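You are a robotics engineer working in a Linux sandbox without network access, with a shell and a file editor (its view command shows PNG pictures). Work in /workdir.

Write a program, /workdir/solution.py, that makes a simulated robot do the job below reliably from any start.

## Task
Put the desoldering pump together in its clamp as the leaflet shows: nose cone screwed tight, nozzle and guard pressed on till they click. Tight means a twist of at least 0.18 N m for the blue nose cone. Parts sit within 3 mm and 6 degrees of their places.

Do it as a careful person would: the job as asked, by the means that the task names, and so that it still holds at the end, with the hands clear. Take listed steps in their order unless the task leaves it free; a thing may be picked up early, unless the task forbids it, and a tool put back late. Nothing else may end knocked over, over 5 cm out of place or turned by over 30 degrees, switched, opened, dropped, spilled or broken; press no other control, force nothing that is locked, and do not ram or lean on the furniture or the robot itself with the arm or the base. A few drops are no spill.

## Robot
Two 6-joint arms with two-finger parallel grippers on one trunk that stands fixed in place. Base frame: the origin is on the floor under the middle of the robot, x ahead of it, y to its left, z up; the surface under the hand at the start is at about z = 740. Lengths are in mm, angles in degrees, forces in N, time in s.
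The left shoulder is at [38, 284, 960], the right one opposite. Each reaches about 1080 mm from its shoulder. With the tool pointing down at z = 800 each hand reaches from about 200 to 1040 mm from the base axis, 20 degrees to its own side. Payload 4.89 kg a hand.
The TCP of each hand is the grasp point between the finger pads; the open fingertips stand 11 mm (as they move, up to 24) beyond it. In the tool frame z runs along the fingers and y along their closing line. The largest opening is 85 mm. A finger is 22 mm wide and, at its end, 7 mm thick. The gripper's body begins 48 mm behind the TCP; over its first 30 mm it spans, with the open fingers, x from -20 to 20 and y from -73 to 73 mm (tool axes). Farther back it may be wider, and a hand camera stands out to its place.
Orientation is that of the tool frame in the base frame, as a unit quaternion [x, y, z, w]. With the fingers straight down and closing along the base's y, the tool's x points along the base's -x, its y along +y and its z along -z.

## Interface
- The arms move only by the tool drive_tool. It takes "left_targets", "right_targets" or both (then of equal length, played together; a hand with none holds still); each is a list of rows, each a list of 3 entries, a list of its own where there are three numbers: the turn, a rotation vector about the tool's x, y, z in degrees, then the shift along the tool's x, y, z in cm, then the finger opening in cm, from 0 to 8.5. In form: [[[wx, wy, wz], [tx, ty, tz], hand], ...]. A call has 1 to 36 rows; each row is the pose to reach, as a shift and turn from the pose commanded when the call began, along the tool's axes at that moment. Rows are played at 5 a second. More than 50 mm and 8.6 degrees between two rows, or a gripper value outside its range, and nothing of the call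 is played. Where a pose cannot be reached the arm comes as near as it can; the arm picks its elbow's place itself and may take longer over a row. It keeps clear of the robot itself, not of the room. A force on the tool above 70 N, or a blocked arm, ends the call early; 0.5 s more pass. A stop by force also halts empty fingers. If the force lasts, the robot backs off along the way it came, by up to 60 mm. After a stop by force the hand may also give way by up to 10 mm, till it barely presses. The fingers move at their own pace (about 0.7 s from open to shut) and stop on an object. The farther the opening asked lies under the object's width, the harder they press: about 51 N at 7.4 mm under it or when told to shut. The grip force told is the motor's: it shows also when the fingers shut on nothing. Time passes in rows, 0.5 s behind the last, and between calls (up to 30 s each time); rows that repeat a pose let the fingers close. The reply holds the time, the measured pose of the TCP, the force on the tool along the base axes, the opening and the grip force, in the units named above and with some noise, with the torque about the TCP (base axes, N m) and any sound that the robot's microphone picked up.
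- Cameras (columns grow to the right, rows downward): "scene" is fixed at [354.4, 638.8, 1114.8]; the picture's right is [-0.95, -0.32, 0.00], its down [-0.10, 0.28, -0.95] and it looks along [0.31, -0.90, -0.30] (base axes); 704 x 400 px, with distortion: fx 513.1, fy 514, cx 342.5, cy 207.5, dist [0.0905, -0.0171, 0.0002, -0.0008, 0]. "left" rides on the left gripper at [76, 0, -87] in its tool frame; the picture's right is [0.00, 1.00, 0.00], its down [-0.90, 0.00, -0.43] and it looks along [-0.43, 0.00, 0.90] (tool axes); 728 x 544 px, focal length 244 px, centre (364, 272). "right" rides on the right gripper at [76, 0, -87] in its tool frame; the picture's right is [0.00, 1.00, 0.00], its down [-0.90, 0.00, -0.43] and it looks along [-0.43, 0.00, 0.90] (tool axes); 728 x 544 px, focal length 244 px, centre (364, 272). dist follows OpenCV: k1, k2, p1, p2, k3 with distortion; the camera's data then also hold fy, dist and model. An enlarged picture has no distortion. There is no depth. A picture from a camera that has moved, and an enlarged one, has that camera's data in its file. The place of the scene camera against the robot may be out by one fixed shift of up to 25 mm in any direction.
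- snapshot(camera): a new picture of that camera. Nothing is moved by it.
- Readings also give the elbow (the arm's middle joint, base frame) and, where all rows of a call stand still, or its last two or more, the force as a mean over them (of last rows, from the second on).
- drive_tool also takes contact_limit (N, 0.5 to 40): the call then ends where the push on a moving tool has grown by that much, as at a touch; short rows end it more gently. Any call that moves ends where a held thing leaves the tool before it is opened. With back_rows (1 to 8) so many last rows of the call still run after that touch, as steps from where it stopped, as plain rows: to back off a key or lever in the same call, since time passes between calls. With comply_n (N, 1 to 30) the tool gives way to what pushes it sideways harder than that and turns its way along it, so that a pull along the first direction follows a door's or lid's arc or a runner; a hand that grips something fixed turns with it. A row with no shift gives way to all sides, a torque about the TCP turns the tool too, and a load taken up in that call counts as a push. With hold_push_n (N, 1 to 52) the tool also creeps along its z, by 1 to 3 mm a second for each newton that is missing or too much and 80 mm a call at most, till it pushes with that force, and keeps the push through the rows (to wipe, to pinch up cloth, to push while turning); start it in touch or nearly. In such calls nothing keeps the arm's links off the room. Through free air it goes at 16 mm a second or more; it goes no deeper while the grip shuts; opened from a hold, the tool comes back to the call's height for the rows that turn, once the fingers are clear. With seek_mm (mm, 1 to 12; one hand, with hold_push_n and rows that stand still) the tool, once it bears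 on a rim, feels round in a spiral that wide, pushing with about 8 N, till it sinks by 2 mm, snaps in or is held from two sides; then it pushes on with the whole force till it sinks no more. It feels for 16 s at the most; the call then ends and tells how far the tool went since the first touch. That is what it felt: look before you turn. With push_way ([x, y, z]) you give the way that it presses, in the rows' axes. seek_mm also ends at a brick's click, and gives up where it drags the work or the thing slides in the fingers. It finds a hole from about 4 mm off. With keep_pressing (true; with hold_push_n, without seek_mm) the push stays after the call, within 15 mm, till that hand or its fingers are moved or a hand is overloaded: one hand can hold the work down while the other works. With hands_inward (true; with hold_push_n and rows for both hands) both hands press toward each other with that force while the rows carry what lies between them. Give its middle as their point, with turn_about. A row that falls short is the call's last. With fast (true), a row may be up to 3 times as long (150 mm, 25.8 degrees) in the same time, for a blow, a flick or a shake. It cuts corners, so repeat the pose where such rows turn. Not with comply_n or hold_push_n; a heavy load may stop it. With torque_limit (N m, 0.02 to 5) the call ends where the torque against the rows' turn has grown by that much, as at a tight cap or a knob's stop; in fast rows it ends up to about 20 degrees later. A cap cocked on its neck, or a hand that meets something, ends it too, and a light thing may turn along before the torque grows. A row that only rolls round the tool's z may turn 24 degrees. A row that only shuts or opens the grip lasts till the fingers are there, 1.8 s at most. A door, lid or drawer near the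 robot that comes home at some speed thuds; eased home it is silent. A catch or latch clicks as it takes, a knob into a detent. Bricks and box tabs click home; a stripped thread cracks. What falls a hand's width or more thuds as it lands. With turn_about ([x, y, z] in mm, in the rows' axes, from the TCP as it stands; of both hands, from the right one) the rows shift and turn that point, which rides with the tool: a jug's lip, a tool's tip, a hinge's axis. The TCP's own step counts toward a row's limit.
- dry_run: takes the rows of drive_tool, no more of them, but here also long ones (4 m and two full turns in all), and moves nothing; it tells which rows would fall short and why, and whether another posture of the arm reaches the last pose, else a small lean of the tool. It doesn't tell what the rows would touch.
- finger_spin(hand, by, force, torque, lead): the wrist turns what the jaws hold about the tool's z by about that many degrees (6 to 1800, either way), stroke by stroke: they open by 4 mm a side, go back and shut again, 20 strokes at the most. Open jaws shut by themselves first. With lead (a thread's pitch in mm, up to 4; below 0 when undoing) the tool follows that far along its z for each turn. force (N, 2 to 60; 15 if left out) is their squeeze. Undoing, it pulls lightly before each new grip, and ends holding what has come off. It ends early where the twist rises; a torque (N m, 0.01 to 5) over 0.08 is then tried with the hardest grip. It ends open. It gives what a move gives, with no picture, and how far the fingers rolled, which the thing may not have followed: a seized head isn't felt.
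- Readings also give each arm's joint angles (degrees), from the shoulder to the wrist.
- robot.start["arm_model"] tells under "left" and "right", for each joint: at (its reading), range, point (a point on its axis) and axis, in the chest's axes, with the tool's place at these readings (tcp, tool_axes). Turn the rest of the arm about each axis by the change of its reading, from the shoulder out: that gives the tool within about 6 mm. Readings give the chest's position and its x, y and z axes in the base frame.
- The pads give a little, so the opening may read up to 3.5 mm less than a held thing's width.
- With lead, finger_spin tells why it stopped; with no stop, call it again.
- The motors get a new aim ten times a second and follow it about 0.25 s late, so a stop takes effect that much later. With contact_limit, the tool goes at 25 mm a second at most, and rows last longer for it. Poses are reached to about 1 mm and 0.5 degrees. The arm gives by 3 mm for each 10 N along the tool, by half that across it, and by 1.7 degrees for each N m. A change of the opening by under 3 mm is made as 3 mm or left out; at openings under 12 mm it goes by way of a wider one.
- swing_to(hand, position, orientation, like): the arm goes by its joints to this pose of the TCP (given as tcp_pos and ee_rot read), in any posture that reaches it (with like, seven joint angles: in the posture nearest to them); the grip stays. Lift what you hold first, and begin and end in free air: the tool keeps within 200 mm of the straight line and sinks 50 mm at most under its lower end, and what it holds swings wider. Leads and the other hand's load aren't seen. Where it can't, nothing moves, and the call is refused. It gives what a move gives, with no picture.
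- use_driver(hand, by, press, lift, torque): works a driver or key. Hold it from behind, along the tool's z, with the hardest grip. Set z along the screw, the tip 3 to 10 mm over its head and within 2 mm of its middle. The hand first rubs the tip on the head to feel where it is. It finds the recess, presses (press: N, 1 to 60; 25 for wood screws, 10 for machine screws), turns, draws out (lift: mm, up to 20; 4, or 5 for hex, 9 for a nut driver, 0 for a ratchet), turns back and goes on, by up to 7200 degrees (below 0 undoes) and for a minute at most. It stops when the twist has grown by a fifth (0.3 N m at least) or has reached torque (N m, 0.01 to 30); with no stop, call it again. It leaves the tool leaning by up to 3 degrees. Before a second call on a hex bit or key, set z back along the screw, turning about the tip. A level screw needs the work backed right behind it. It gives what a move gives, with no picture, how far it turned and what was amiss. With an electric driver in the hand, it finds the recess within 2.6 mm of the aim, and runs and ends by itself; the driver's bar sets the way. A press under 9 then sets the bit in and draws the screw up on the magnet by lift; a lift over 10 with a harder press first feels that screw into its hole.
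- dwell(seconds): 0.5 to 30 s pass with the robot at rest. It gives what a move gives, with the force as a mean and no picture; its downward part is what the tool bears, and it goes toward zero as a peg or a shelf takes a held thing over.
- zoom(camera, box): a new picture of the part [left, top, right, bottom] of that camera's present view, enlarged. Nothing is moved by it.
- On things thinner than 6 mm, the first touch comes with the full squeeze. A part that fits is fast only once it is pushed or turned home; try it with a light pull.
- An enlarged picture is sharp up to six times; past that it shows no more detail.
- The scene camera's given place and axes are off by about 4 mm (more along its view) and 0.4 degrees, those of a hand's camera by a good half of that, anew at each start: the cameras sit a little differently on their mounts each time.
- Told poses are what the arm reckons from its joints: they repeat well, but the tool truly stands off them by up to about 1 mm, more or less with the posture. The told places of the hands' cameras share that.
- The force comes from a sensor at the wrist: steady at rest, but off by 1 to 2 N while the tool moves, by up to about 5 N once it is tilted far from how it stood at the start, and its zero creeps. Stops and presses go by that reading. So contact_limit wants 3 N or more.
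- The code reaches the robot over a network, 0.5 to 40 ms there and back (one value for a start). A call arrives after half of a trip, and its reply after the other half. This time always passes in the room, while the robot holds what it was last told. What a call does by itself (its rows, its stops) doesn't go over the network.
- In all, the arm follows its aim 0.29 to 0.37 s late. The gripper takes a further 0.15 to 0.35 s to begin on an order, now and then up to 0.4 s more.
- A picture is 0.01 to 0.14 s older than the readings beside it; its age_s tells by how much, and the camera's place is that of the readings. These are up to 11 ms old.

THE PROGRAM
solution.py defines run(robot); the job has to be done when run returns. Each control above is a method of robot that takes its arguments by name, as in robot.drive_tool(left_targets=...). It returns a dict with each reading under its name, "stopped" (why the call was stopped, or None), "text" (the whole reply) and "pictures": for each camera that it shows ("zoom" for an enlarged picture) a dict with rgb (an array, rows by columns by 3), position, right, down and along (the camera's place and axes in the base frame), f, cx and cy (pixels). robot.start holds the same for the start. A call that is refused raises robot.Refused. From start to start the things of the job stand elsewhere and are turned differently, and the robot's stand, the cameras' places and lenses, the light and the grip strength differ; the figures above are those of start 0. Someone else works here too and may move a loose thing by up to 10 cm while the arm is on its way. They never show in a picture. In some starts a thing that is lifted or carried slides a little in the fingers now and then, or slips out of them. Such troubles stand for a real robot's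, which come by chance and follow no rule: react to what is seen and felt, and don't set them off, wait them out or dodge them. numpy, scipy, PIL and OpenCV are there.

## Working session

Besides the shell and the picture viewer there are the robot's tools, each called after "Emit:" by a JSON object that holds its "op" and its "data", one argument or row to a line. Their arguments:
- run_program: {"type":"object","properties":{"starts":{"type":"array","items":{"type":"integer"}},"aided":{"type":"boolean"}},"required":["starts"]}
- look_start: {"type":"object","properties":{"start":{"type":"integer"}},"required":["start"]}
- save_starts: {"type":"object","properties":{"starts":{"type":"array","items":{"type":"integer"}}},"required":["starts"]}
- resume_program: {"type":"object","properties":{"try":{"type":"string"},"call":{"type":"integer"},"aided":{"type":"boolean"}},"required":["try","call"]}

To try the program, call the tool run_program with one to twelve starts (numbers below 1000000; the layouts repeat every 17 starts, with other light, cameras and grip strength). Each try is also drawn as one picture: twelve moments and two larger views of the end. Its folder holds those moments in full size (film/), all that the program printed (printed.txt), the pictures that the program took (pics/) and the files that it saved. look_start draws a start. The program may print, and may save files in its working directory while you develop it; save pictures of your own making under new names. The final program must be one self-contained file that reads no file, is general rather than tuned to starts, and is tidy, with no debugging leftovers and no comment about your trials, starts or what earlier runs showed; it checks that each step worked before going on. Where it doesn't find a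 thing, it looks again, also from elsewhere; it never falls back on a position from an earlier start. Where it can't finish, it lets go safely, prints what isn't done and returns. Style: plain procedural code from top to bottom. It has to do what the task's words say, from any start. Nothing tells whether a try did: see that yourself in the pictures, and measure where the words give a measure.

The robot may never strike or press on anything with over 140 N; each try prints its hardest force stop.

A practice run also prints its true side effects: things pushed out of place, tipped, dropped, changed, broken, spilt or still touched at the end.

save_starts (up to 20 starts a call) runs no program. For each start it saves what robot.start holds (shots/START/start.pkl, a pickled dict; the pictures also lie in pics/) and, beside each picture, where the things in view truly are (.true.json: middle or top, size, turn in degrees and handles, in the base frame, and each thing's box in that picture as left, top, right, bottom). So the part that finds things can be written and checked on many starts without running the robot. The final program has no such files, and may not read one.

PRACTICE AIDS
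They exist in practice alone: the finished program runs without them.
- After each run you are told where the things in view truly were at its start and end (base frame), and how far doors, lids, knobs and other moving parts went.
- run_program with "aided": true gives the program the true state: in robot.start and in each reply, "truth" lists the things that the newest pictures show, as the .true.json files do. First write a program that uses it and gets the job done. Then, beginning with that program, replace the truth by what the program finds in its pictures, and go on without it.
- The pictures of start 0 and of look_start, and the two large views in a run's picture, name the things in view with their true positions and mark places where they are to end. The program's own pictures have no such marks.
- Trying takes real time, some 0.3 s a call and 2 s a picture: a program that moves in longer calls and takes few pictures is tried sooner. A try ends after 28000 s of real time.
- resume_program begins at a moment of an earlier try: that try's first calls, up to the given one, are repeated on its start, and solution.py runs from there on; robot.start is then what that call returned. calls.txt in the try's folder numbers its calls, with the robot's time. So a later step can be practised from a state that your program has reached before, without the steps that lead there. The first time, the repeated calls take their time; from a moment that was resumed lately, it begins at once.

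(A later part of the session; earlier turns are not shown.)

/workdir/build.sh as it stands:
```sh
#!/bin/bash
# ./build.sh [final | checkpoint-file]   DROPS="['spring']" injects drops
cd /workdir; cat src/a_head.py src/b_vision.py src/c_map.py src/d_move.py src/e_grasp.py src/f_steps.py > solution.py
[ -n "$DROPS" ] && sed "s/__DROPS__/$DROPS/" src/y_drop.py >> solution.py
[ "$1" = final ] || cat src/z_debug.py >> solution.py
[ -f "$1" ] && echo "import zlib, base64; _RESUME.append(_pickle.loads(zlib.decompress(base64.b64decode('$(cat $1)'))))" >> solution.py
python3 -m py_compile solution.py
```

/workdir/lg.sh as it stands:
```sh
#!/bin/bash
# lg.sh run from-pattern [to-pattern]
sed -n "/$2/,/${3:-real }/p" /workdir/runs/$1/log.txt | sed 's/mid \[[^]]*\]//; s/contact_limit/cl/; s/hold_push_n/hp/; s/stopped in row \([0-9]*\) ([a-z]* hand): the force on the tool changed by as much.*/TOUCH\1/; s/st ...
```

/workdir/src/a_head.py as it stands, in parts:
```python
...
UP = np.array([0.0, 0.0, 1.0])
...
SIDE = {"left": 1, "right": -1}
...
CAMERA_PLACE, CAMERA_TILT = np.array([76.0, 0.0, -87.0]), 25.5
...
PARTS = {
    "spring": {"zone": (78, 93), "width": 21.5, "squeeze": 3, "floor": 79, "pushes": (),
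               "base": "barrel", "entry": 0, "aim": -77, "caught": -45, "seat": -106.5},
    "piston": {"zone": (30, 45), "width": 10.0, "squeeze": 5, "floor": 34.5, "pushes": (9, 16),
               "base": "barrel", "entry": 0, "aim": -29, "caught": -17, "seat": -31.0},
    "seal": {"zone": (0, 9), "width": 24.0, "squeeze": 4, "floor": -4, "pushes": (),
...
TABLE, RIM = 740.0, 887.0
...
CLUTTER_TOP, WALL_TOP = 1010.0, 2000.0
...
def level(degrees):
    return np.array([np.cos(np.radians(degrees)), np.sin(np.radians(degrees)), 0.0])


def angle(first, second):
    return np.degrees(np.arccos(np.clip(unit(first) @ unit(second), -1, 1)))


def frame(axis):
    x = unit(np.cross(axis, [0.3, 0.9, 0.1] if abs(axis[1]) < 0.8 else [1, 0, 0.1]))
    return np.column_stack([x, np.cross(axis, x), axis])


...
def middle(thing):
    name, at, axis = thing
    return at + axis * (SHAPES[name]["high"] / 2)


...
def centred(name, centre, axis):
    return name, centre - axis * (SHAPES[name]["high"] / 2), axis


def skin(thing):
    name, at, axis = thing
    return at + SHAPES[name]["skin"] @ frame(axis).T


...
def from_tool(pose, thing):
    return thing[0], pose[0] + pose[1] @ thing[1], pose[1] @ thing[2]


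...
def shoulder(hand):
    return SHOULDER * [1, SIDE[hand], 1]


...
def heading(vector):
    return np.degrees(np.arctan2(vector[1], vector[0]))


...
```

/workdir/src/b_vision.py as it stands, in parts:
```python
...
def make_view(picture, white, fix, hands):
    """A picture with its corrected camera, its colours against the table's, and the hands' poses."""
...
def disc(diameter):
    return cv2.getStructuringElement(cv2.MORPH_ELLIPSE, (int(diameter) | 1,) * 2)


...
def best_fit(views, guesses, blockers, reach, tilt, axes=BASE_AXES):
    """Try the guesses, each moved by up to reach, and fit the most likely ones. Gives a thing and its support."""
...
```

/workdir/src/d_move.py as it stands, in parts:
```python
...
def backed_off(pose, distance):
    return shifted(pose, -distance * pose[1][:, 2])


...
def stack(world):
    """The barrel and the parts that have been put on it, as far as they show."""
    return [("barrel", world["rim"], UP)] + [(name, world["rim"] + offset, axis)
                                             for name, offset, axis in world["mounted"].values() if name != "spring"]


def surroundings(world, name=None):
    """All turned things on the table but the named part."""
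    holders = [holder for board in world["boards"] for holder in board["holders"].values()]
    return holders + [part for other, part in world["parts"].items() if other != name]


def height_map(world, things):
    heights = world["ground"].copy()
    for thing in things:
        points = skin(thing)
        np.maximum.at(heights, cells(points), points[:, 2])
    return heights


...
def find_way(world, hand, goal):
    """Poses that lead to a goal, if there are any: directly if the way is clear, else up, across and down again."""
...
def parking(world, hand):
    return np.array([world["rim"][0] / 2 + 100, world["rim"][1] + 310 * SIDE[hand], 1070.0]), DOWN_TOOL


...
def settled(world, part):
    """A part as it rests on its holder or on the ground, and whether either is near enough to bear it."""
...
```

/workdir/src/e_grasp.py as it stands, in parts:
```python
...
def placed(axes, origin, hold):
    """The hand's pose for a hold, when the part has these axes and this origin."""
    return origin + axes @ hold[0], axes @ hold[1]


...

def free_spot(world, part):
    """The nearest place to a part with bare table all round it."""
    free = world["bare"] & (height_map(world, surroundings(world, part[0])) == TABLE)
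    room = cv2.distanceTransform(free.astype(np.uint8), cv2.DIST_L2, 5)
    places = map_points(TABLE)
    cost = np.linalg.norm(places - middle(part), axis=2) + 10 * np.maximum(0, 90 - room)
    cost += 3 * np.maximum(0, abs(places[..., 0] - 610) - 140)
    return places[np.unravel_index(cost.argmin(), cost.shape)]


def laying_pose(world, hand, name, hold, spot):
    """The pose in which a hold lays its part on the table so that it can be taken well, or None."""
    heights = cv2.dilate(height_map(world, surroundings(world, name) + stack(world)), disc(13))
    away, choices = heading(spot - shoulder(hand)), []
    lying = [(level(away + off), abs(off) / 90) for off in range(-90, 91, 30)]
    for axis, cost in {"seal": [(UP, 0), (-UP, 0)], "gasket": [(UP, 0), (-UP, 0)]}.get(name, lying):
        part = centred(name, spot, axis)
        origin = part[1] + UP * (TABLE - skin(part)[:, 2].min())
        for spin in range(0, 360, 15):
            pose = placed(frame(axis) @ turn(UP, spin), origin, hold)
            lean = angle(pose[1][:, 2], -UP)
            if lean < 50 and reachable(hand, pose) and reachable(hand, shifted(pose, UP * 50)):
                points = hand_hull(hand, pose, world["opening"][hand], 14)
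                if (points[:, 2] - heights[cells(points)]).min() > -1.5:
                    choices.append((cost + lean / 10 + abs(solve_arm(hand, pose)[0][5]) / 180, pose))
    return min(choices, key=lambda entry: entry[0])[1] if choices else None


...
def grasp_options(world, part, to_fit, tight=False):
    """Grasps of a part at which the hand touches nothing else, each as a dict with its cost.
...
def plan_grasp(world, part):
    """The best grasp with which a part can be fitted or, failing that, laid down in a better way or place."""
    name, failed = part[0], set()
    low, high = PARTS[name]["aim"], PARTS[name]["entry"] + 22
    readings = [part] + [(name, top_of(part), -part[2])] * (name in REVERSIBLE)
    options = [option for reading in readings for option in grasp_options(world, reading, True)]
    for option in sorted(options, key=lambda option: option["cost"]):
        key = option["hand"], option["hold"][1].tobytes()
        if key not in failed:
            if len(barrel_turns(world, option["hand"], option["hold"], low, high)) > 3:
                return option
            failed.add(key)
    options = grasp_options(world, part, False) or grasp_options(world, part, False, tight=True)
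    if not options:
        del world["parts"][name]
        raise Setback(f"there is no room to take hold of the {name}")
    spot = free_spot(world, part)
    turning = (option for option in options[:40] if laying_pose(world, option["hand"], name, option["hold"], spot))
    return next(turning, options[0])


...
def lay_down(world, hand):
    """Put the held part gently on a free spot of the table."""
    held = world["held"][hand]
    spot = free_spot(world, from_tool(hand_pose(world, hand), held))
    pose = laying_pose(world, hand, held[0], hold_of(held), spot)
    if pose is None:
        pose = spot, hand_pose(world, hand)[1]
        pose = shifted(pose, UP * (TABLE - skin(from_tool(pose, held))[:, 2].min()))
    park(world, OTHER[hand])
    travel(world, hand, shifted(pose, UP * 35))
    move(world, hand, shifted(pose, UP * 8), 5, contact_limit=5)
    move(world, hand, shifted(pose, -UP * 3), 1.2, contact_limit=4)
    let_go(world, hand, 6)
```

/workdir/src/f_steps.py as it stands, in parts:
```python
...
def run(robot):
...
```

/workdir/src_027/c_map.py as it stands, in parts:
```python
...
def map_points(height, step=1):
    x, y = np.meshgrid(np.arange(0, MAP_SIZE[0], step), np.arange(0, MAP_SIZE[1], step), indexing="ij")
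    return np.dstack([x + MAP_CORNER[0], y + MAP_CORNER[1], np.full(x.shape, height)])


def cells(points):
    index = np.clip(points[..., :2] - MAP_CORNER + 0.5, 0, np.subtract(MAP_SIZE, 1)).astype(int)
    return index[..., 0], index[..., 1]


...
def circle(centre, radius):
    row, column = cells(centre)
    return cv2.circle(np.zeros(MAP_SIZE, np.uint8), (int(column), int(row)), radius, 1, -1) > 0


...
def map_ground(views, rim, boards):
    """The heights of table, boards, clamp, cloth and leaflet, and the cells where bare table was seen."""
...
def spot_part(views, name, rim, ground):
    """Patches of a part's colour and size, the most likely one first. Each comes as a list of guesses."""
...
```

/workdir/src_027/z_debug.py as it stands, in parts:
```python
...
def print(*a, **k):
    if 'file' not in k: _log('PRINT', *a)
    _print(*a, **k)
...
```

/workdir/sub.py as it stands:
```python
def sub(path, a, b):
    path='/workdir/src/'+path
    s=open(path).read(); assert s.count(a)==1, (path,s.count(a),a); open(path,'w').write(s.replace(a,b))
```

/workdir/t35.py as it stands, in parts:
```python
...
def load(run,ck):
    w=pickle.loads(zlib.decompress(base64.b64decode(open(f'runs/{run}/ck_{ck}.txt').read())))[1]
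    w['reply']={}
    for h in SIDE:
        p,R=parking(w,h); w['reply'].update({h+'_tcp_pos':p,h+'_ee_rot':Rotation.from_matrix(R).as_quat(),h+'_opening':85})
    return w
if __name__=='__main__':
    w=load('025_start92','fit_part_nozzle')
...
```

Emit:
{"op": "run_program", "data": {
  "starts": [211]
}}

```text
start 211: the program ran to its end; ended at 760 s after 352 calls; force stops 0; side effects: none; picture: runs/029_start211/film.png
truly, at the start (base frame, mm): clamped pump barrel middle [610.0, -6.0, 813.0], turned 156.0 degrees; long steel spring middle [657.0, 218.0, 796.0], turned -97.0 degrees; orange piston middle [648.0, 149.0, 775.0], turned -97.0 degrees; black piston seal middle [596.0, 226.0, 762.0], turned -97.0 degrees; red fibre gasket middle [587.0, 157.0, 760.0], turned -97.0 degrees; blue nose cone middle [641.0, -230.0, 772.0], turned -112.0 degrees; white nozzle middle [583.0, -143.0, 756.0], turned -31.0 degrees; yellow nozzle guard middle [588.0, -230.0, 763.0], turned -95.0 degrees; piston rest middle [623.0, 187.0, 755.0], turned -97.0 degrees; nozzle rest middle [623.0, -198.0, 751.0], turned -95.0 degrees; blue work t-shirt middle [762.0, 399.0, 783.0], its own corners (two of the hem, then the upper outer ends) [[879.0, 328.0, 742.0], [769.0, 401.0, 741.0], [796.0, 529.0, 741.0], [769.0, 287.0, 741.0]], the middle of its top edge [646.0, 434.0, 743.0], 14% lying open; desoldering pump leaflet middle [858.0, -65.0, 873.0], turned -88.0 degrees
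truly, at the end (base frame, mm): clamped pump barrel middle [610.0, -6.0, 813.0], turned 156.0 degrees; long steel spring middle [611.0, -6.0, 827.0], turned -133.0 degrees; orange piston middle [610.0, -6.0, 878.0], turned -114.0 degrees; black piston seal middle [610.0, -6.0, 890.0], turned -130.0 degrees; red fibre gasket middle [610.0, -6.0, 877.0], turned -116.0 degrees; blue nose cone middle [610.0, -6.0, 901.0], turned -90.0 degrees; white nozzle middle [610.0, -6.0, 930.0], turned -166.0 degrees; yellow nozzle guard middle [610.0, -6.0, 937.0], turned -70.0 degrees; nozzle rest middle [623.0, -198.0, 751.0], turned -95.0 degrees; piston rest middle [623.0, 187.0, 755.0], turned -97.0 degrees
The pump is together.
```

```bash
cd /workdir && ./lg.sh 029_start211 "STEP fit_part nozzle" "STEP fit_part guard" | cut -c1-220 | grep -v drive | head -18; cat > t37.py <<'EOF'
from t35 import *
from PIL import Image
w=load('029_start211','fit_part_nozzle')
fs=sorted(glob.glob('runs/028_start211/pics/*zoom.png'))[-64:]
def pose_of(p):
    A=np.array([p['right'],p['down'],p['along']]); u,_,vt=np.linalg.svd(A); A=u@vt
    C=np.array([[0,1,0],[-np.cos(np.radians(25.5)),0,-np.sin(np.radians(25.5))],[-np.sin(np.radians(25.5)),0,np.cos(np.radians(25.5))]])
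    R=A.T@C; return np.array(p['position'])-R@CAMERA_PLACE,R
def view(f,h):
    p=json.load(open(f[:-3]+'json')); p['rgb']=np.array(Image.open(f).convert('RGB'))
    return make_view(p,w['white'][h],w['fix'][h],[(*pose_of(p),50)])
for s,i in ((9,11),(14,16),(21,23),(26,28),(31,33),(38,40),(43,45),(48,50)):
    ov=[view(fs[s],'left'),view(fs[s+1],'right')]
    for v in ov: v['hands']=[(*u['hands'][0][:2],85) for u in ov]
    w['ground'],w['bare']=map_ground(ov,w['rim'],w['boards'])
    g=spot_part(ov,'nozzle',w['rim'],w['ground'])[0]
    vs=[view(fs[i],'right'),view(fs[i+1],'right')]
    th,sh=best_fit(vs,g,[],(15,15,13),15); th=settled(w,th)[0]
    w['parts']['nozzle']=th; o=grasp_options(w,th,True)
    print(i,middle(th),round(heading(th[2])),round(angle(th[2],UP)),round(sh,2),len(o),plan_grasp(w,th)['to_fit'],end=' | ')
    th,sh=best_fit([view(fs[i+2],'right')],[th],[],(6,6,0),5); th=settled(w,th)[0];o=grasp_options(w,th,True)
    print(middle(th),round(heading(th[2])),round(angle(th[2],UP)),round(sh,2),len(o),plan_grasp(w,th)['to_fit'])
EOF
python3 t37.py
```

```text
 569.4 STEP fit_part nozzle after call 269
 576.3 survey rim [609.7 -5.6 887. ] boards [(0, array([624.5, 188. ]), 262), (1, array([ 621., -200.]), 265)] known ['nozzle', 'guard']
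 576.3 pick_up nozzle
 576.3 plan_grasp grasp(right cost 2.6 fit False at [ 576.2 -138.6 774.4] lean 1 pitch 90 hold [-18.1 -7.5 15. ] open 44)
 586.2 fit [80] <nozzle [ 590.1 -130.2 756.2] tilt 89.6 hd -121> sup 0.65 moved [-0.1 -0.5 0.1]
 586.2 fit [80] <small socket [ 590.8 -160. 750. ] tilt 0.0 hd -43> sup 0.44 moved [-1.6 2.2 -0. ]
 586.2 plan_grasp grasp(right cost 2.4 fit False at [ 576.1 -139.2 774.4] lean 0 pitch 90 hold [-18.1 -7.5 15. ] open 44)
 597.6 lay_down right
 621.4 survey rim [609.7 -5.6 887. ] boards [(1, array([ 621., -200.]), 265), (0, array([624.5, 188. ]), 262)] known ['guard']
 621.4 inspect nozzle [38]
 632.2 fit [83, 84] <nozzle [ 554.5 -364.7 745.3] tilt 89.6 hd 7> sup 0.82 moved 
 632.2 pick_up nozzle
 632.2 plan_grasp grasp(right cost 4.7 fit True at [ 579.6 -361.6 766.1] lean 10 pitch 80 hold [-19.8 0. 25.4] open 26)
 638.4 fit [85] <nozzle [ 554.5 -364.4 746.1] tilt 89.4 hd 7> sup 0.57 moved [-0. 0.2 -0. ]
 638.4 plan_grasp grasp(right cost 3.9 fit True at [ 579.5 -361.4 766.2] lean 9 pitch 80 hold [-19.8 0. 25.4] open 26)
 648.9 set_on right nozzle
 658.2 watch [86, 87] rim [609.8 -5.6 887. ] moved [0.1 0. 0. ] sup 0.72
 658.2 fit [86, 87] <nozzle [609.6 -6.7 941.6] tilt 1.0 hd -141> sup 0.53 moved [ 0.4 -0.4 -0.3]Traceback (most recent call last):
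  File "/workdir/t37.py", line 18, in <module>
    th,sh=best_fit(vs,g,[],(15,15,13),15); th=settled(w,th)[0]
          ~~~~~~~~^^^^^^^^^^^^^^^^^^^^^^^
  File "/workdir/solution.py", line 1806, in best_fit
    _log('fit', [v['n'] for v in views], _s(th), 'mid', middle(th), 'sup %.2f' % sup, 'moved', th[1] - guesses[0][1] if len(guesses) < 10 else '')
                 ~^^^^^
KeyError: 'n'
```

```bash
cd /workdir && ./build.sh final && python3 t37.py
```

```text
11 [ 558.2 -362.1  746.2] 7 90 0.81 0 False | [ 558.2 -361.8  746.3] 7 89 0.58 0 False
16 [ 661.  -385.9  746.2] 33 90 0.77 0 False | [ 661.  -385.9  746.2] 33 90 0.86 0 False
23 [ 566.  -362.2  746.3] 7 90 0.83 0 False | [ 565.8 -362.4  746.3] 6 89 0.58 0 False
28 [ 669.4 -386.1  746.2] 33 90 0.76 0 False | [ 669.3 -385.9  746.2] 33 90 0.87 0 False
33 [ 575.5 -365.7  746.2] 6 90 0.82 0 False | [ 575.2 -365.6  746.3] 6 90 0.57 0 False
40 [ 678.  -388.5  746.2] 33 91 0.8 0 False | [ 677.8 -388.4  746.2] 33 90 0.86 0 False
45 [ 585.6 -380.4  746.2] 6 90 0.82 0 False | [ 585.7 -380.1  746.3] 6 89 0.85 0 False
50 [ 693.2 -377.5  746.2] 35 90 0.79 3 True | [ 693.3 -377.4  746.2] 34 90 0.59 3 True
```

```bash
cd /workdir && cat > t38.py <<'EOF'
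from t35 import *
import os, multiprocessing as mp
def job(run):
    out=[]
    for name in ('spring','piston','nose cone','nozzle','guard'):
        w=load(run,'fit_part_'+name.replace(' ',''))
        if name not in w['parts']: continue
        spot=free_spot(w,w['parts'][name]); hand='left' if middle(w['parts'][name])[1]>w['rim'][1] else 'right'
        free = w["bare"] & (height_map(w, surroundings(w, name)) == TABLE)
        room = cv2.distanceTransform(free.astype(np.uint8), cv2.DIST_L2, 5)[cells(spot)]
        s=''
        for off in (-60,0,60):
            part=centred(name,spot,level(heading(spot-shoulder(hand))+off)); part=(name,part[1]+UP*(TABLE-skin(part)[:,2].min()),part[2])
            w['parts'][name]=part
            try: s+='F' if plan_grasp(w,part)['to_fit'] else '-'
            except Setback: s+='x'
        out.append('%s %d,%d r%d %s'%(name[:4],spot[0],spot[1]-w['rim'][1],room,s))
    return '%2d %d,%d | '%(int(run.split('start')[1])%17,*w['rim'][:2])+' | '.join(out)
if __name__=='__main__':
    w=load('029_start211','fit_part_nozzle'); th=settled(w,centred('nozzle',np.array([661,-386,746.]),level(33)))[0]
    a=len(grasp_options(w,th,True)); w['ground'][w['ground']==WALL_TOP]=TABLE; print('with wall',a,'without',len(grasp_options(w,th,True)))
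    runs={}
    for d in sorted(glob.glob('runs/02[3-7]_*')):
        if os.path.exists(d+'/ck_fit_part_guard.txt') and (d[5:8]<='025' or int(d.split('start')[1])%17 not in runs): runs[int(d.split('start')[1])%17]=d[5:]
    with mp.Pool(4) as p: print('\n'.join(p.map(job,[runs[k] for k in sorted(runs)])))
EOF
timeout 570 python3 t38.py
```

```text
with wall 0 without 3multiprocessing.pool.RemoteTraceback: 
"""
Traceback (most recent call last):
  File "/workdir/t38.py", line 15, in job
    try: s+='F' if plan_grasp(w,part)['to_fit'] else '-'
                   ~~~~~~~~~~^^^^^^^^
  File "/workdir/solution.py", line 1282, in plan_grasp
    options = [option for reading in readings for option in grasp_options(world, reading, True)]
                                                            ~~~~~~~~~~~~~^^^^^^^^^^^^^^^^^^^^^^
  File "/workdir/solution.py", line 1273, in grasp_options
    options.append({**option, "cost": totals[best] + effort(world, option)})
                                                     ~~~~~~^^^^^^^^^^^^^^^
  File "/workdir/solution.py", line 1233, in effort
    missed = sum(1 + (miss["opening"] <= grasp["opening"]) for miss in world["misses"] if alike(miss["pose"], pose))
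                                                                       ~~~~~^^^^^^^^^^
KeyError: 'misses'
"""

The above exception was the direct cause of the following exception:

Traceback (most recent call last):
  File "/workdir/t38.py", line 25, in <module>
    with mp.Pool(4) as p: print('\n'.join(p.map(job,[runs[k] for k in sorted(runs)])))
                                          ~~~~~^^^^^^^^^^^^^^^^^^^^^^^^^^^^^^^^^^^^^
KeyError: 'misses'
```

```bash
cd /workdir && sed -i "s/    w\['reply'\]={}/    w['reply']={}; w['misses']=[]/" t35.py && timeout 280 python3 t38.py; cat > /tmp/ed.py <<'EOF'
import sys; sys.path.insert(0,'/workdir')
from sub import sub
sub('e_grasp.py','''    """The nearest place to a part with bare table all round it."""''','''    """The nearest place to a part with bare table all round it, in easy reach and well away from the walls."""''')
sub('e_grasp.py','''    cost += 3 * np.maximum(0, abs(places[..., 0] - 610) - 140)
''','''    cost += np.maximum(0, abs(places[..., :2] - [610, world["rim"][1]]) - [140, 270]) @ [3, 10]
''')
EOF
python3 /tmp/ed.py; ./build.sh final; timeout 280 python3 t38.py
```

```text
with wall 0 without 3
 0 634,-41 | pist 581,358 r83 FF- | nose 700,-346 r90 -FF | nozz 667,-352 r90 FFF | guar 645,-356 r90 FFF
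 1 630,-15 | pist 600,369 r89 FF- | nose 705,-335 r90 -FF | nozz 653,-333 r90 FFF | guar 627,-332 r90 FFF
 2 645,45 | pist 548,121 r86 FFF | nose 603,-199 r90 FFF | nozz 598,-159 r89 FFF | guar 598,-159 r89 FFF
 3 663,-13 | pist 616,362 r86 FF- | nose 738,-358 r90 -FF | nozz 671,-361 r90 --- | guar 738,-358 r90 FFF
 4 633,-99 | pist 551,165 r90 FFF | nose 635,-356 r90 -FF | nozz 590,-345 r90 FFF | guar 590,-345 r90 FFF
 5 648,63 | pist 568,345 r90 FF- | nose 729,-355 r90 -FF | nozz 729,-355 r90 FFF | guar 557,-246 r90 FFF
 6 811,48 | pist 713,-115 r78 FFF | nose 749,-352 r90 FFF | nozz 749,-352 r90 --- | guar 749,-351 r90 FFF
 7 611,-6 | pist 583,365 r89 FF- | nose 624,-362 r90 -FF | nozz 583,-358 r90 --- | guar 587,-358 r90 FFF
 8 675,-88 | pist 684,368 r89 FF- | nose 750,-365 r89 --F | nozz 587,-329 r90 FFF | guar 587,-329 r90 FFF
 9 626,98 | pist 556,352 r87 FF- | nose 693,-326 r90 -FF | nozz 693,-326 r90 FFF | guar 701,-325 r90 FFF
10 730,-18 | pist 683,340 r90 FF- | nose 756,-386 r89 -FF | nozz 640,-349 r85 --- | guar 640,-350 r86 FFF
11 818,-30 | pist 719,351 r80 FF- | nose 731,-320 r90 FFF | nozz 731,-320 r90 -FF | guar 736,-325 r89 FFF
12 640,-71 | pist 551,211 r90 FFF | nose 640,-341 r90 FFF | nozz 599,-338 r90 FFF | guar 653,-342 r90 FFF
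13 846,-20 | pist 758,332 r89 FFF | nose 757,-343 r88 FFF | nozz 756,-342 r87 --- | guar 756,-342 r88 FFF
14 800,-17 | pist 706,-127 r82 FFF | nose 750,-329 r90 FFF | nozz 707,-146 r83 FFF | guar 710,-280 r90 FFF
15 763,-18 | pist 671,356 r74 FF- | nose 750,-349 r89 FFF | nozz 671,-296 r90 FFF | guar 671,-296 r90 FFF
16 694,-139 | pist 635,194 r90 FFF | nose 681,-321 r90 -FF | nozz 650,-316 r89 --F | guar 639,-314 r90 FFF
with wall 0 without 3
 0 634,-41 | pist 527,58 r69 FFF | nose 527,55 r69 FFF | nozz 762,-270 r61 --- | guar 518,-73 r60 FFF
 1 630,-15 | pist 526,263 r76 FFF | nose 526,-137 r70 FFF | nozz 526,-136 r71 FFF | guar 526,-267 r71 FFF
 2 645,45 | pist 548,121 r86 FFF | nose 603,-199 r90 FFF | nozz 598,-159 r89 FFF | guar 598,-159 r89 FFF
 3 663,-13 | pist 555,82 r70 FFF | nose 557,-265 r74 FFF | nozz 562,-77 r76 FFF | guar 562,-77 r76 FFF
 4 633,-99 | pist 551,165 r90 FFF | nose 532,-114 r76 FFF | nozz 532,-114 r76 FFF | guar 532,-114 r76 FFF
 5 648,63 | pist 547,-109 r79 FFF | nose 557,-246 r90 FFF | nozz 558,-251 r90 FFF | guar 557,-246 r90 FFF
 6 811,48 | pist 713,-115 r78 FFF | nose 713,-116 r77 FFF | nozz 710,-200 r74 FFF | guar 712,-143 r76 FFF
 7 611,-6 | pist 500,73 r68 FFF | nose 501,-81 r68 FFF | nozz 500,-81 r68 FFF | guar 495,-196 r60 FFF
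 8 675,-88 | pist 575,174 r74 FFF | nose 574,-114 r76 FFF | nozz 574,-114 r76 FFF | guar 574,-114 r76 FFF
 9 626,98 | pist 526,-108 r76 FFF | nose 537,-267 r88 FFF | nozz 537,-267 r88 FFF | guar 537,-267 r88 FFF
10 730,-18 | pist 617,45 r68 FFF | nose 617,-87 r64 FFF | nozz 615,-86 r65 FFF | guar 618,43 r69 FFF
11 818,-30 | pist 703,65 r67 FFF | nose 720,-265 r78 FFF | nozz 720,-265 r78 FFF | guar 722,-270 r77 FFF
12 640,-71 | pist 551,211 r90 FFF | nose 546,106 r84 FFF | nozz 546,106 r84 FFF | guar 546,106 r84 FFF
13 846,-20 | pist 746,269 r77 FFF | nose 741,-84 r73 FFF | nozz 737,-71 r68 FFF | guar 738,-237 r69 FFF
14 800,-17 | pist 706,-127 r82 FFF | nose 711,-270 r87 FFF | nozz 707,-146 r83 FFF | guar 709,-269 r88 FFF
15 763,-18 | pist 644,66 r61 FFF | nose 667,-268 r86 FFF | nozz 667,-268 r86 FFF | guar 667,-268 r86 FFF
16 694,-139 | pist 635,194 r90 FFF | nose 624,136 r90 FFF | nozz 606,131 r90 FFF | guar 611,132 r90 FFF
```

```bash
cd /workdir && cat > /tmp/ed.py <<'EOF'
import sys,re; sys.path.insert(0,'/workdir')
from sub import sub
s=open('/workdir/src/e_grasp.py').read()
a=s.index('def free_spot'); b=s.index('        for spin in range(0, 360, 15):\n            pose = placed(frame(axis)')
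s=s[:a]+'''def layings(hand, name, spot):
    """The ways in which a hand may lay a part on a spot of the table, the handiest first, each with a cost."""
    away = heading(spot - shoulder(hand))
    lying = [(level(away + off), abs(off) / 90) for off in sorted(range(-90, 91, 30), key=abs)]
    for axis, cost in [(UP, 0), (-UP, 0)] if name in ("seal", "gasket") else lying:
        part = centred(name, spot, axis)
        yield (name, part[1] + UP * (TABLE - skin(part)[:, 2].min()), axis), cost


def free_spot(world, hand, part):
    """The nearest place to a part, on a hand's own side, with bare table all round it and room to take it well."""
    free = world["bare"] & (height_map(world, surroundings(world, part[0])) == TABLE)
    room = cv2.distanceTransform(free.astype(np.uint8), cv2.DIST_L2, 5)
    places = map_points(TABLE)
    cost = np.linalg.norm(places - middle(part), axis=2) + 10 * np.maximum(0, 90 - room)
    cost += np.maximum(0, abs(places[..., :2] - [610, world["rim"][1] + 135 * SIDE[hand]]) - [140, 135]) @ [3, 10]
    for _ in range(6):
        spot = places[np.unravel_index(cost.argmin(), cost.shape)]
        if grasp_options(world, next(layings(hand, part[0], spot))[0], True):
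            break
        cost[circle(spot, 50)] += 150
    return spot


def laying_pose(world, hand, name, hold, spot):
    """The pose in which a hold lays its part on the table so that it can be taken well, or None."""
    heights = cv2.dilate(height_map(world, surroundings(world, name) + stack(world)), disc(13))
    choices = []
    for (_, origin, axis), cost in layings(hand, name, spot):
'''+s[b:]
open('/workdir/src/e_grasp.py','w').write(s)
sub('e_grasp.py','    spot = free_spot(world, part)\n','    spot = free_spot(world, options[0]["hand"], part)\n')
sub('e_grasp.py','free_spot(world, from_tool(','free_spot(world, hand, from_tool(')
EOF
python3 /tmp/ed.py; ./build.sh final; cat > t38.py <<'EOF'
from t35 import *
import os, multiprocessing as mp
def job(run):
    out=[]
    for name in PARTS:
        w=load(run,'fit_part_'+('piston' if name=='spring' else name).replace(' ',''))
        if name=='spring': w['parts'][name]=(name,[b for b in w['boards'] if name in b['rests']][0]['rests'][name],UP)
        if name not in w['parts']: continue
        hand='left' if middle(w['parts'][name])[1]>w['rim'][1] else 'right'
        spot=free_spot(w,hand,w['parts'][name])
        free = w["bare"] & (height_map(w, surroundings(w, name)) == TABLE)
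        room = cv2.distanceTransform(free.astype(np.uint8), cv2.DIST_L2, 5)[cells(spot)]
        s=''; w['aim']={h:parking(w,h) for h in SIDE}
        L=list(layings(hand,name,spot))
        for part,c in L[:1]+L[3:5]:
            w['parts'][name]=part
            try:
                g=plan_grasp(w,part); w['reply'][g['hand']+'_opening']=50
                s+=('F' if find_way(w,g['hand'],backed_off(g['pose'],45)) else 'w') if g['to_fit'] else '-'
            except Setback: s+='x'
        out.append('%s %d,%d r%d %s'%(name[:4],spot[0],spot[1]-w['rim'][1],room,s))
    return '%2d %d,%d|'%(int(run.split('start')[1])%17,*w['rim'][:2])+'|'.join(out)
if __name__=='__main__':
    runs={}
    for d in sorted(glob.glob('runs/02[3-7]_*')):
        if os.path.exists(d+'/ck_fit_part_guard.txt') and (d[5:8]<='025' or int(d.split('start')[1])%17 not in runs): runs[int(d.split('start')[1])%17]=d[5:]
    with mp.Pool(4) as p: print('\n'.join(p.map(job,[runs[k] for k in sorted(runs)])))
EOF
timeout 570 python3 t38.py
```

```text
 0 634,-41|spri 527,58 r69 FFF|pist 527,58 r69 FFF|seal 527,58 r69 F|gask 526,57 r70 F|nose 719,-72 r53 FF-|nozz 513,-264 r54 FFF|guar 518,-73 r60 FFF
 1 630,-15|spri 526,263 r76 FFF|pist 526,263 r76 FFF|seal 526,263 r76 F|gask 525,246 r75 F|nose 526,-137 r70 FFF|nozz 526,-136 r71 FFF|guar 526,-267 r71 FFF
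 2 645,45|spri 548,121 r86 FFF|pist 548,121 r86 FFF|seal 549,128 r84 F|gask 550,118 r85 F|nose 603,-199 r90 FFF|nozz 598,-159 r89 FFF|guar 598,-159 r89 FFF
 3 663,-13|spri 555,83 r69 FFF|pist 555,82 r70 FFF|seal 555,83 r69 F|gask 555,83 r69 F|nose 557,-265 r74 FFF|nozz 562,-77 r76 FFF|guar 562,-77 r76 FFF
 4 633,-99|spri 556,242 r90 FFF|pist 551,165 r90 FFF|seal 554,219 r90 F|gask 551,165 r90 F|nose 532,-114 r76 FFF|nozz 532,-114 r76 FFF|guar 532,-114 r76 FFF
 5 648,63|spri 533,60 r65 FFF|pist 533,60 r65 FFF|seal 533,60 r65 F|gask 533,60 r65 F|nose 557,-246 r90 FFF|nozz 558,-251 r90 FFF|guar 557,-246 r90 FFF
 6 811,48|spri 692,22 r62 FFF|pist 692,22 r62 FFF|seal 692,22 r62 F|gask 692,22 r62 F|nose 713,-116 r77 FFF|nozz 710,-200 r74 FFF|guar 712,-143 r76 FFF
 7 611,-6|spri 496,263 r67 FFF|pist 500,73 r68 FFF|seal 498,269 r66 F|gask 500,73 r69 F|nose 501,-81 r68 FFF|nozz 500,-81 r68 FFF|guar 495,-196 r60 FFF
 8 675,-88|spri 576,149 r75 FFF|pist 575,174 r74 FFF|seal 573,225 r73 F|gask 577,123 r76 F|nose 574,-114 r76 FFF|nozz 574,-114 r76 FFF|guar 574,-114 r76 FFF
 9 626,98|spri 516,67 r66 FFF|pist 516,67 r66 FFF|seal 515,69 r66 F|gask 514,68 r67 F|nose 537,-267 r88 FFF|nozz 537,-267 r88 FFF|guar 537,-267 r88 FFF
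10 730,-18|spri 613,270 r64 FFF|pist 617,45 r68 FFF|seal 613,269 r64 F|gask 618,43 r69 F|nose 617,-87 r64 FFF|nozz 615,-86 r65 FFF|guar 614,-2 r62 FFF
11 818,-30|spri 703,65 r67 FFF|pist 703,65 r67 FFF|seal 705,64 r66 F|gask 703,60 r67 F|nose 720,-265 r78 FFF|nozz 720,-265 r78 FFF|guar 722,-270 r77 FFF
12 640,-71|spri 560,258 r90 FFF|pist 551,211 r90 FFF|seal 560,257 r90 F|gask 551,211 r90 F|nose 751,-269 r61 FFF|nozz 525,-44 r63 FFF|guar 751,-269 r61 FFF
13 846,-20|spri 746,269 r77 FFF|pist 746,269 r77 FFF|seal 745,245 r76 F|gask 744,222 r75 -|nose 741,-84 r73 FFF|nozz 737,-71 r68 FFF|guar 738,-237 r69 FFF
14 800,-17|spri 680,60 r59 FFF|pist 680,59 r59 FFF|seal 680,60 r59 F|gask 680,59 r60 F|nose 711,-270 r87 FFF|nozz 707,-146 r83 FFF|guar 709,-269 r88 FFF
15 763,-18|spri 643,66 r62 FFF|pist 644,66 r61 FFF|seal 644,65 r62 F|gask 646,66 r61 F|nose 667,-268 r86 FFF|nozz 667,-268 r86 FFF|guar 667,-268 r86 FFF
16 694,-139|spri 648,262 r90 FFF|pist 635,194 r90 FFF|seal 648,263 r90 F|gask 635,195 r90 F|nose 584,-96 r66 FFF|nozz 583,-270 r64 FFF|guar 584,-97 r66 FFF
```

```bash
cd /workdir && cat > /tmp/ed.py <<'EOF'
import sys,re; sys.path.insert(0,'/workdir')
from sub import sub
sub('e_grasp.py','''    cost += np.maximum(0, abs(places[..., :2] - [610, world["rim"][1] + 135 * SIDE[hand]]) - [140, 135]) @ [3, 10]
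''','''    x, y, _ = world["rim"]
    handy = np.sort([[470, y], [min(750, x - 60), y + 270 * SIDE[hand]]], 0)
    cost += abs(places[..., :2] - np.clip(places[..., :2], *handy)) @ [3, 10]
''')
sub('e_grasp.py','"""The nearest place to a part, on a hand\'s own side, with bare table all round it and room to take it well."""','"""A bare place near a part, in front of the barrel on a hand\'s own side, with room to take the part well."""')
EOF
python3 /tmp/ed.py; ./build.sh final; timeout 570 python3 t38.py; cat src/y_drop.py
```

```text
 0 634,-41|spri 527,58 r69 FFF|pist 527,58 r69 FFF|seal 527,58 r69 F|gask 526,57 r70 F|nose 518,-73 r59 FFF|nozz 513,-264 r54 FFF|guar 518,-73 r60 FFF
 1 630,-15|spri 526,263 r76 FFF|pist 526,263 r76 FFF|seal 526,263 r76 F|gask 525,246 r75 F|nose 526,-137 r70 FFF|nozz 526,-136 r71 FFF|guar 526,-267 r71 FFF
 2 645,45|spri 548,121 r86 FFF|pist 548,121 r86 FFF|seal 549,128 r84 F|gask 550,118 r85 F|nose 585,-181 r105 FFF|nozz 585,-156 r90 FFF|guar 585,-156 r90 FFF
 3 663,-13|spri 555,83 r69 FFF|pist 555,82 r70 FFF|seal 555,83 r69 F|gask 555,83 r69 F|nose 557,-265 r74 FFF|nozz 562,-77 r76 FFF|guar 562,-77 r76 FFF
 4 633,-99|spri 556,242 r90 FFF|pist 551,165 r90 FFF|seal 554,219 r90 F|gask 551,165 r90 F|nose 532,-114 r76 FFF|nozz 532,-114 r76 FFF|guar 532,-114 r76 FFF
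 5 648,63|spri 533,60 r65 FFF|pist 533,60 r65 FFF|seal 533,60 r65 F|gask 533,60 r65 F|nose 557,-246 r90 FFF|nozz 558,-251 r90 FFF|guar 557,-246 r90 FFF
 6 811,48|spri 692,22 r62 FFF|pist 692,22 r62 FFF|seal 692,22 r62 F|gask 692,22 r62 F|nose 713,-116 r77 FFF|nozz 710,-200 r74 FFF|guar 712,-143 r76 FFF
 7 611,-6|spri 496,263 r67 FFF|pist 500,73 r68 FFF|seal 498,269 r66 F|gask 500,73 r69 F|nose 501,-81 r68 FFF|nozz 500,-81 r68 FFF|guar 495,-196 r60 FFF
 8 675,-88|spri 576,149 r75 FFF|pist 575,174 r74 FFF|seal 573,225 r73 F|gask 577,123 r76 F|nose 574,-114 r76 FFF|nozz 574,-114 r76 FFF|guar 574,-114 r76 FFF
 9 626,98|spri 516,67 r66 FFF|pist 516,67 r66 FFF|seal 515,69 r66 F|gask 514,68 r67 F|nose 537,-267 r88 FFF|nozz 537,-267 r88 FFF|guar 537,-267 r88 FFF
10 730,-18|spri 613,270 r64 FFF|pist 617,45 r68 FFF|seal 613,269 r64 F|gask 618,43 r69 F|nose 617,-87 r64 FFF|nozz 615,-86 r65 FFF|guar 614,-2 r62 FFF
11 818,-30|spri 703,65 r67 FFF|pist 703,65 r67 FFF|seal 705,64 r66 F|gask 703,60 r67 F|nose 720,-265 r78 FFF|nozz 720,-265 r78 FFF|guar 722,-270 r77 FFF
12 640,-71|spri 560,258 r90 FFF|pist 551,211 r90 FFF|seal 560,257 r90 F|gask 551,211 r90 F|nose 524,-46 r63 FFF|nozz 525,-44 r63 FFF|guar 523,-44 r64 FFF
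13 846,-20|spri 746,269 r77 FFF|pist 746,269 r77 FFF|seal 745,245 r76 F|gask 744,222 r75 -|nose 741,-84 r73 FFF|nozz 737,-71 r68 FFF|guar 738,-237 r69 FFF
14 800,-17|spri 680,60 r59 FFF|pist 680,59 r59 FFF|seal 680,60 r59 F|gask 680,59 r60 F|nose 711,-270 r87 FFF|nozz 707,-146 r83 FFF|guar 709,-269 r88 FFF
15 763,-18|spri 643,66 r62 FFF|pist 644,66 r61 FFF|seal 644,65 r62 F|gask 646,66 r61 F|nose 667,-268 r86 FFF|nozz 667,-268 r86 FFF|guar 667,-268 r86 FFF
16 694,-139|spri 634,226 r97 FFF|pist 634,189 r90 FFF|seal 634,240 r99 F|gask 634,190 r90 F|nose 584,-96 r66 FFF|nozz 583,-270 r64 FFF|guar 584,-97 r66 FFF

# ---- drop injection (testing only)
_DROPS = __DROPS__
_travel0 = travel
def travel(world, hand, goal):
    held = world['held'][hand]
    if held and held[0] in _DROPS and np.linalg.norm(goal[0][:2] - world['rim'][:2]) < 60:
        _DROPS.remove(held[0])
        rng = np.random.default_rng(int(world['rim'][0] * 1000) + len(_DROPS))
        way = find_way(world, hand, goal)
        way = way[:int(rng.integers(1, min(7, len(way) - 3)))]
        drive(world, hand, way)
        old = world['opening'][hand]
        set_fingers(world, hand, min(85, world['reply'][hand + '_opening'] + 8))
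        _log('DROPPED', held[0], 'from', held_part(world, hand)[1])
        set_fingers(world, hand, old)
        raise Setback('injected drop')
    return _travel0(world, hand, goal)
```

```bash
cd /workdir && for d in runs/02[2-5]_*; do n=$(grep -c "lay_down" $d/log.txt); s=${d##*start}; [ $n -gt 0 ] && echo "$d layout $((s%17)) $n"; done; ./build.sh
```

```text
runs/022_start69 layout 1 1
runs/022_start70 layout 2 1
runs/022_start72 layout 4 1
runs/022_start74 layout 6 1
runs/022_start75 layout 7 1
runs/022_start81 layout 13 2
runs/023_start68 layout 0 1
runs/023_start72 layout 4 1
runs/023_start77 layout 9 1
runs/023_start78 layout 10 1
runs/023_start81 layout 13 1
runs/023_start82 layout 14 1
runs/024_start68 layout 0 2
runs/024_start69 layout 1 1
runs/024_start71 layout 3 1
runs/024_start73 layout 5 1
runs/024_start74 layout 6 1
runs/024_start75 layout 7 1
runs/024_start76 layout 8 2
runs/024_start77 layout 9 2
runs/024_start81 layout 13 5
runs/025_start86 layout 1 1
runs/025_start92 layout 7 1
runs/025_start95 layout 10 1
```

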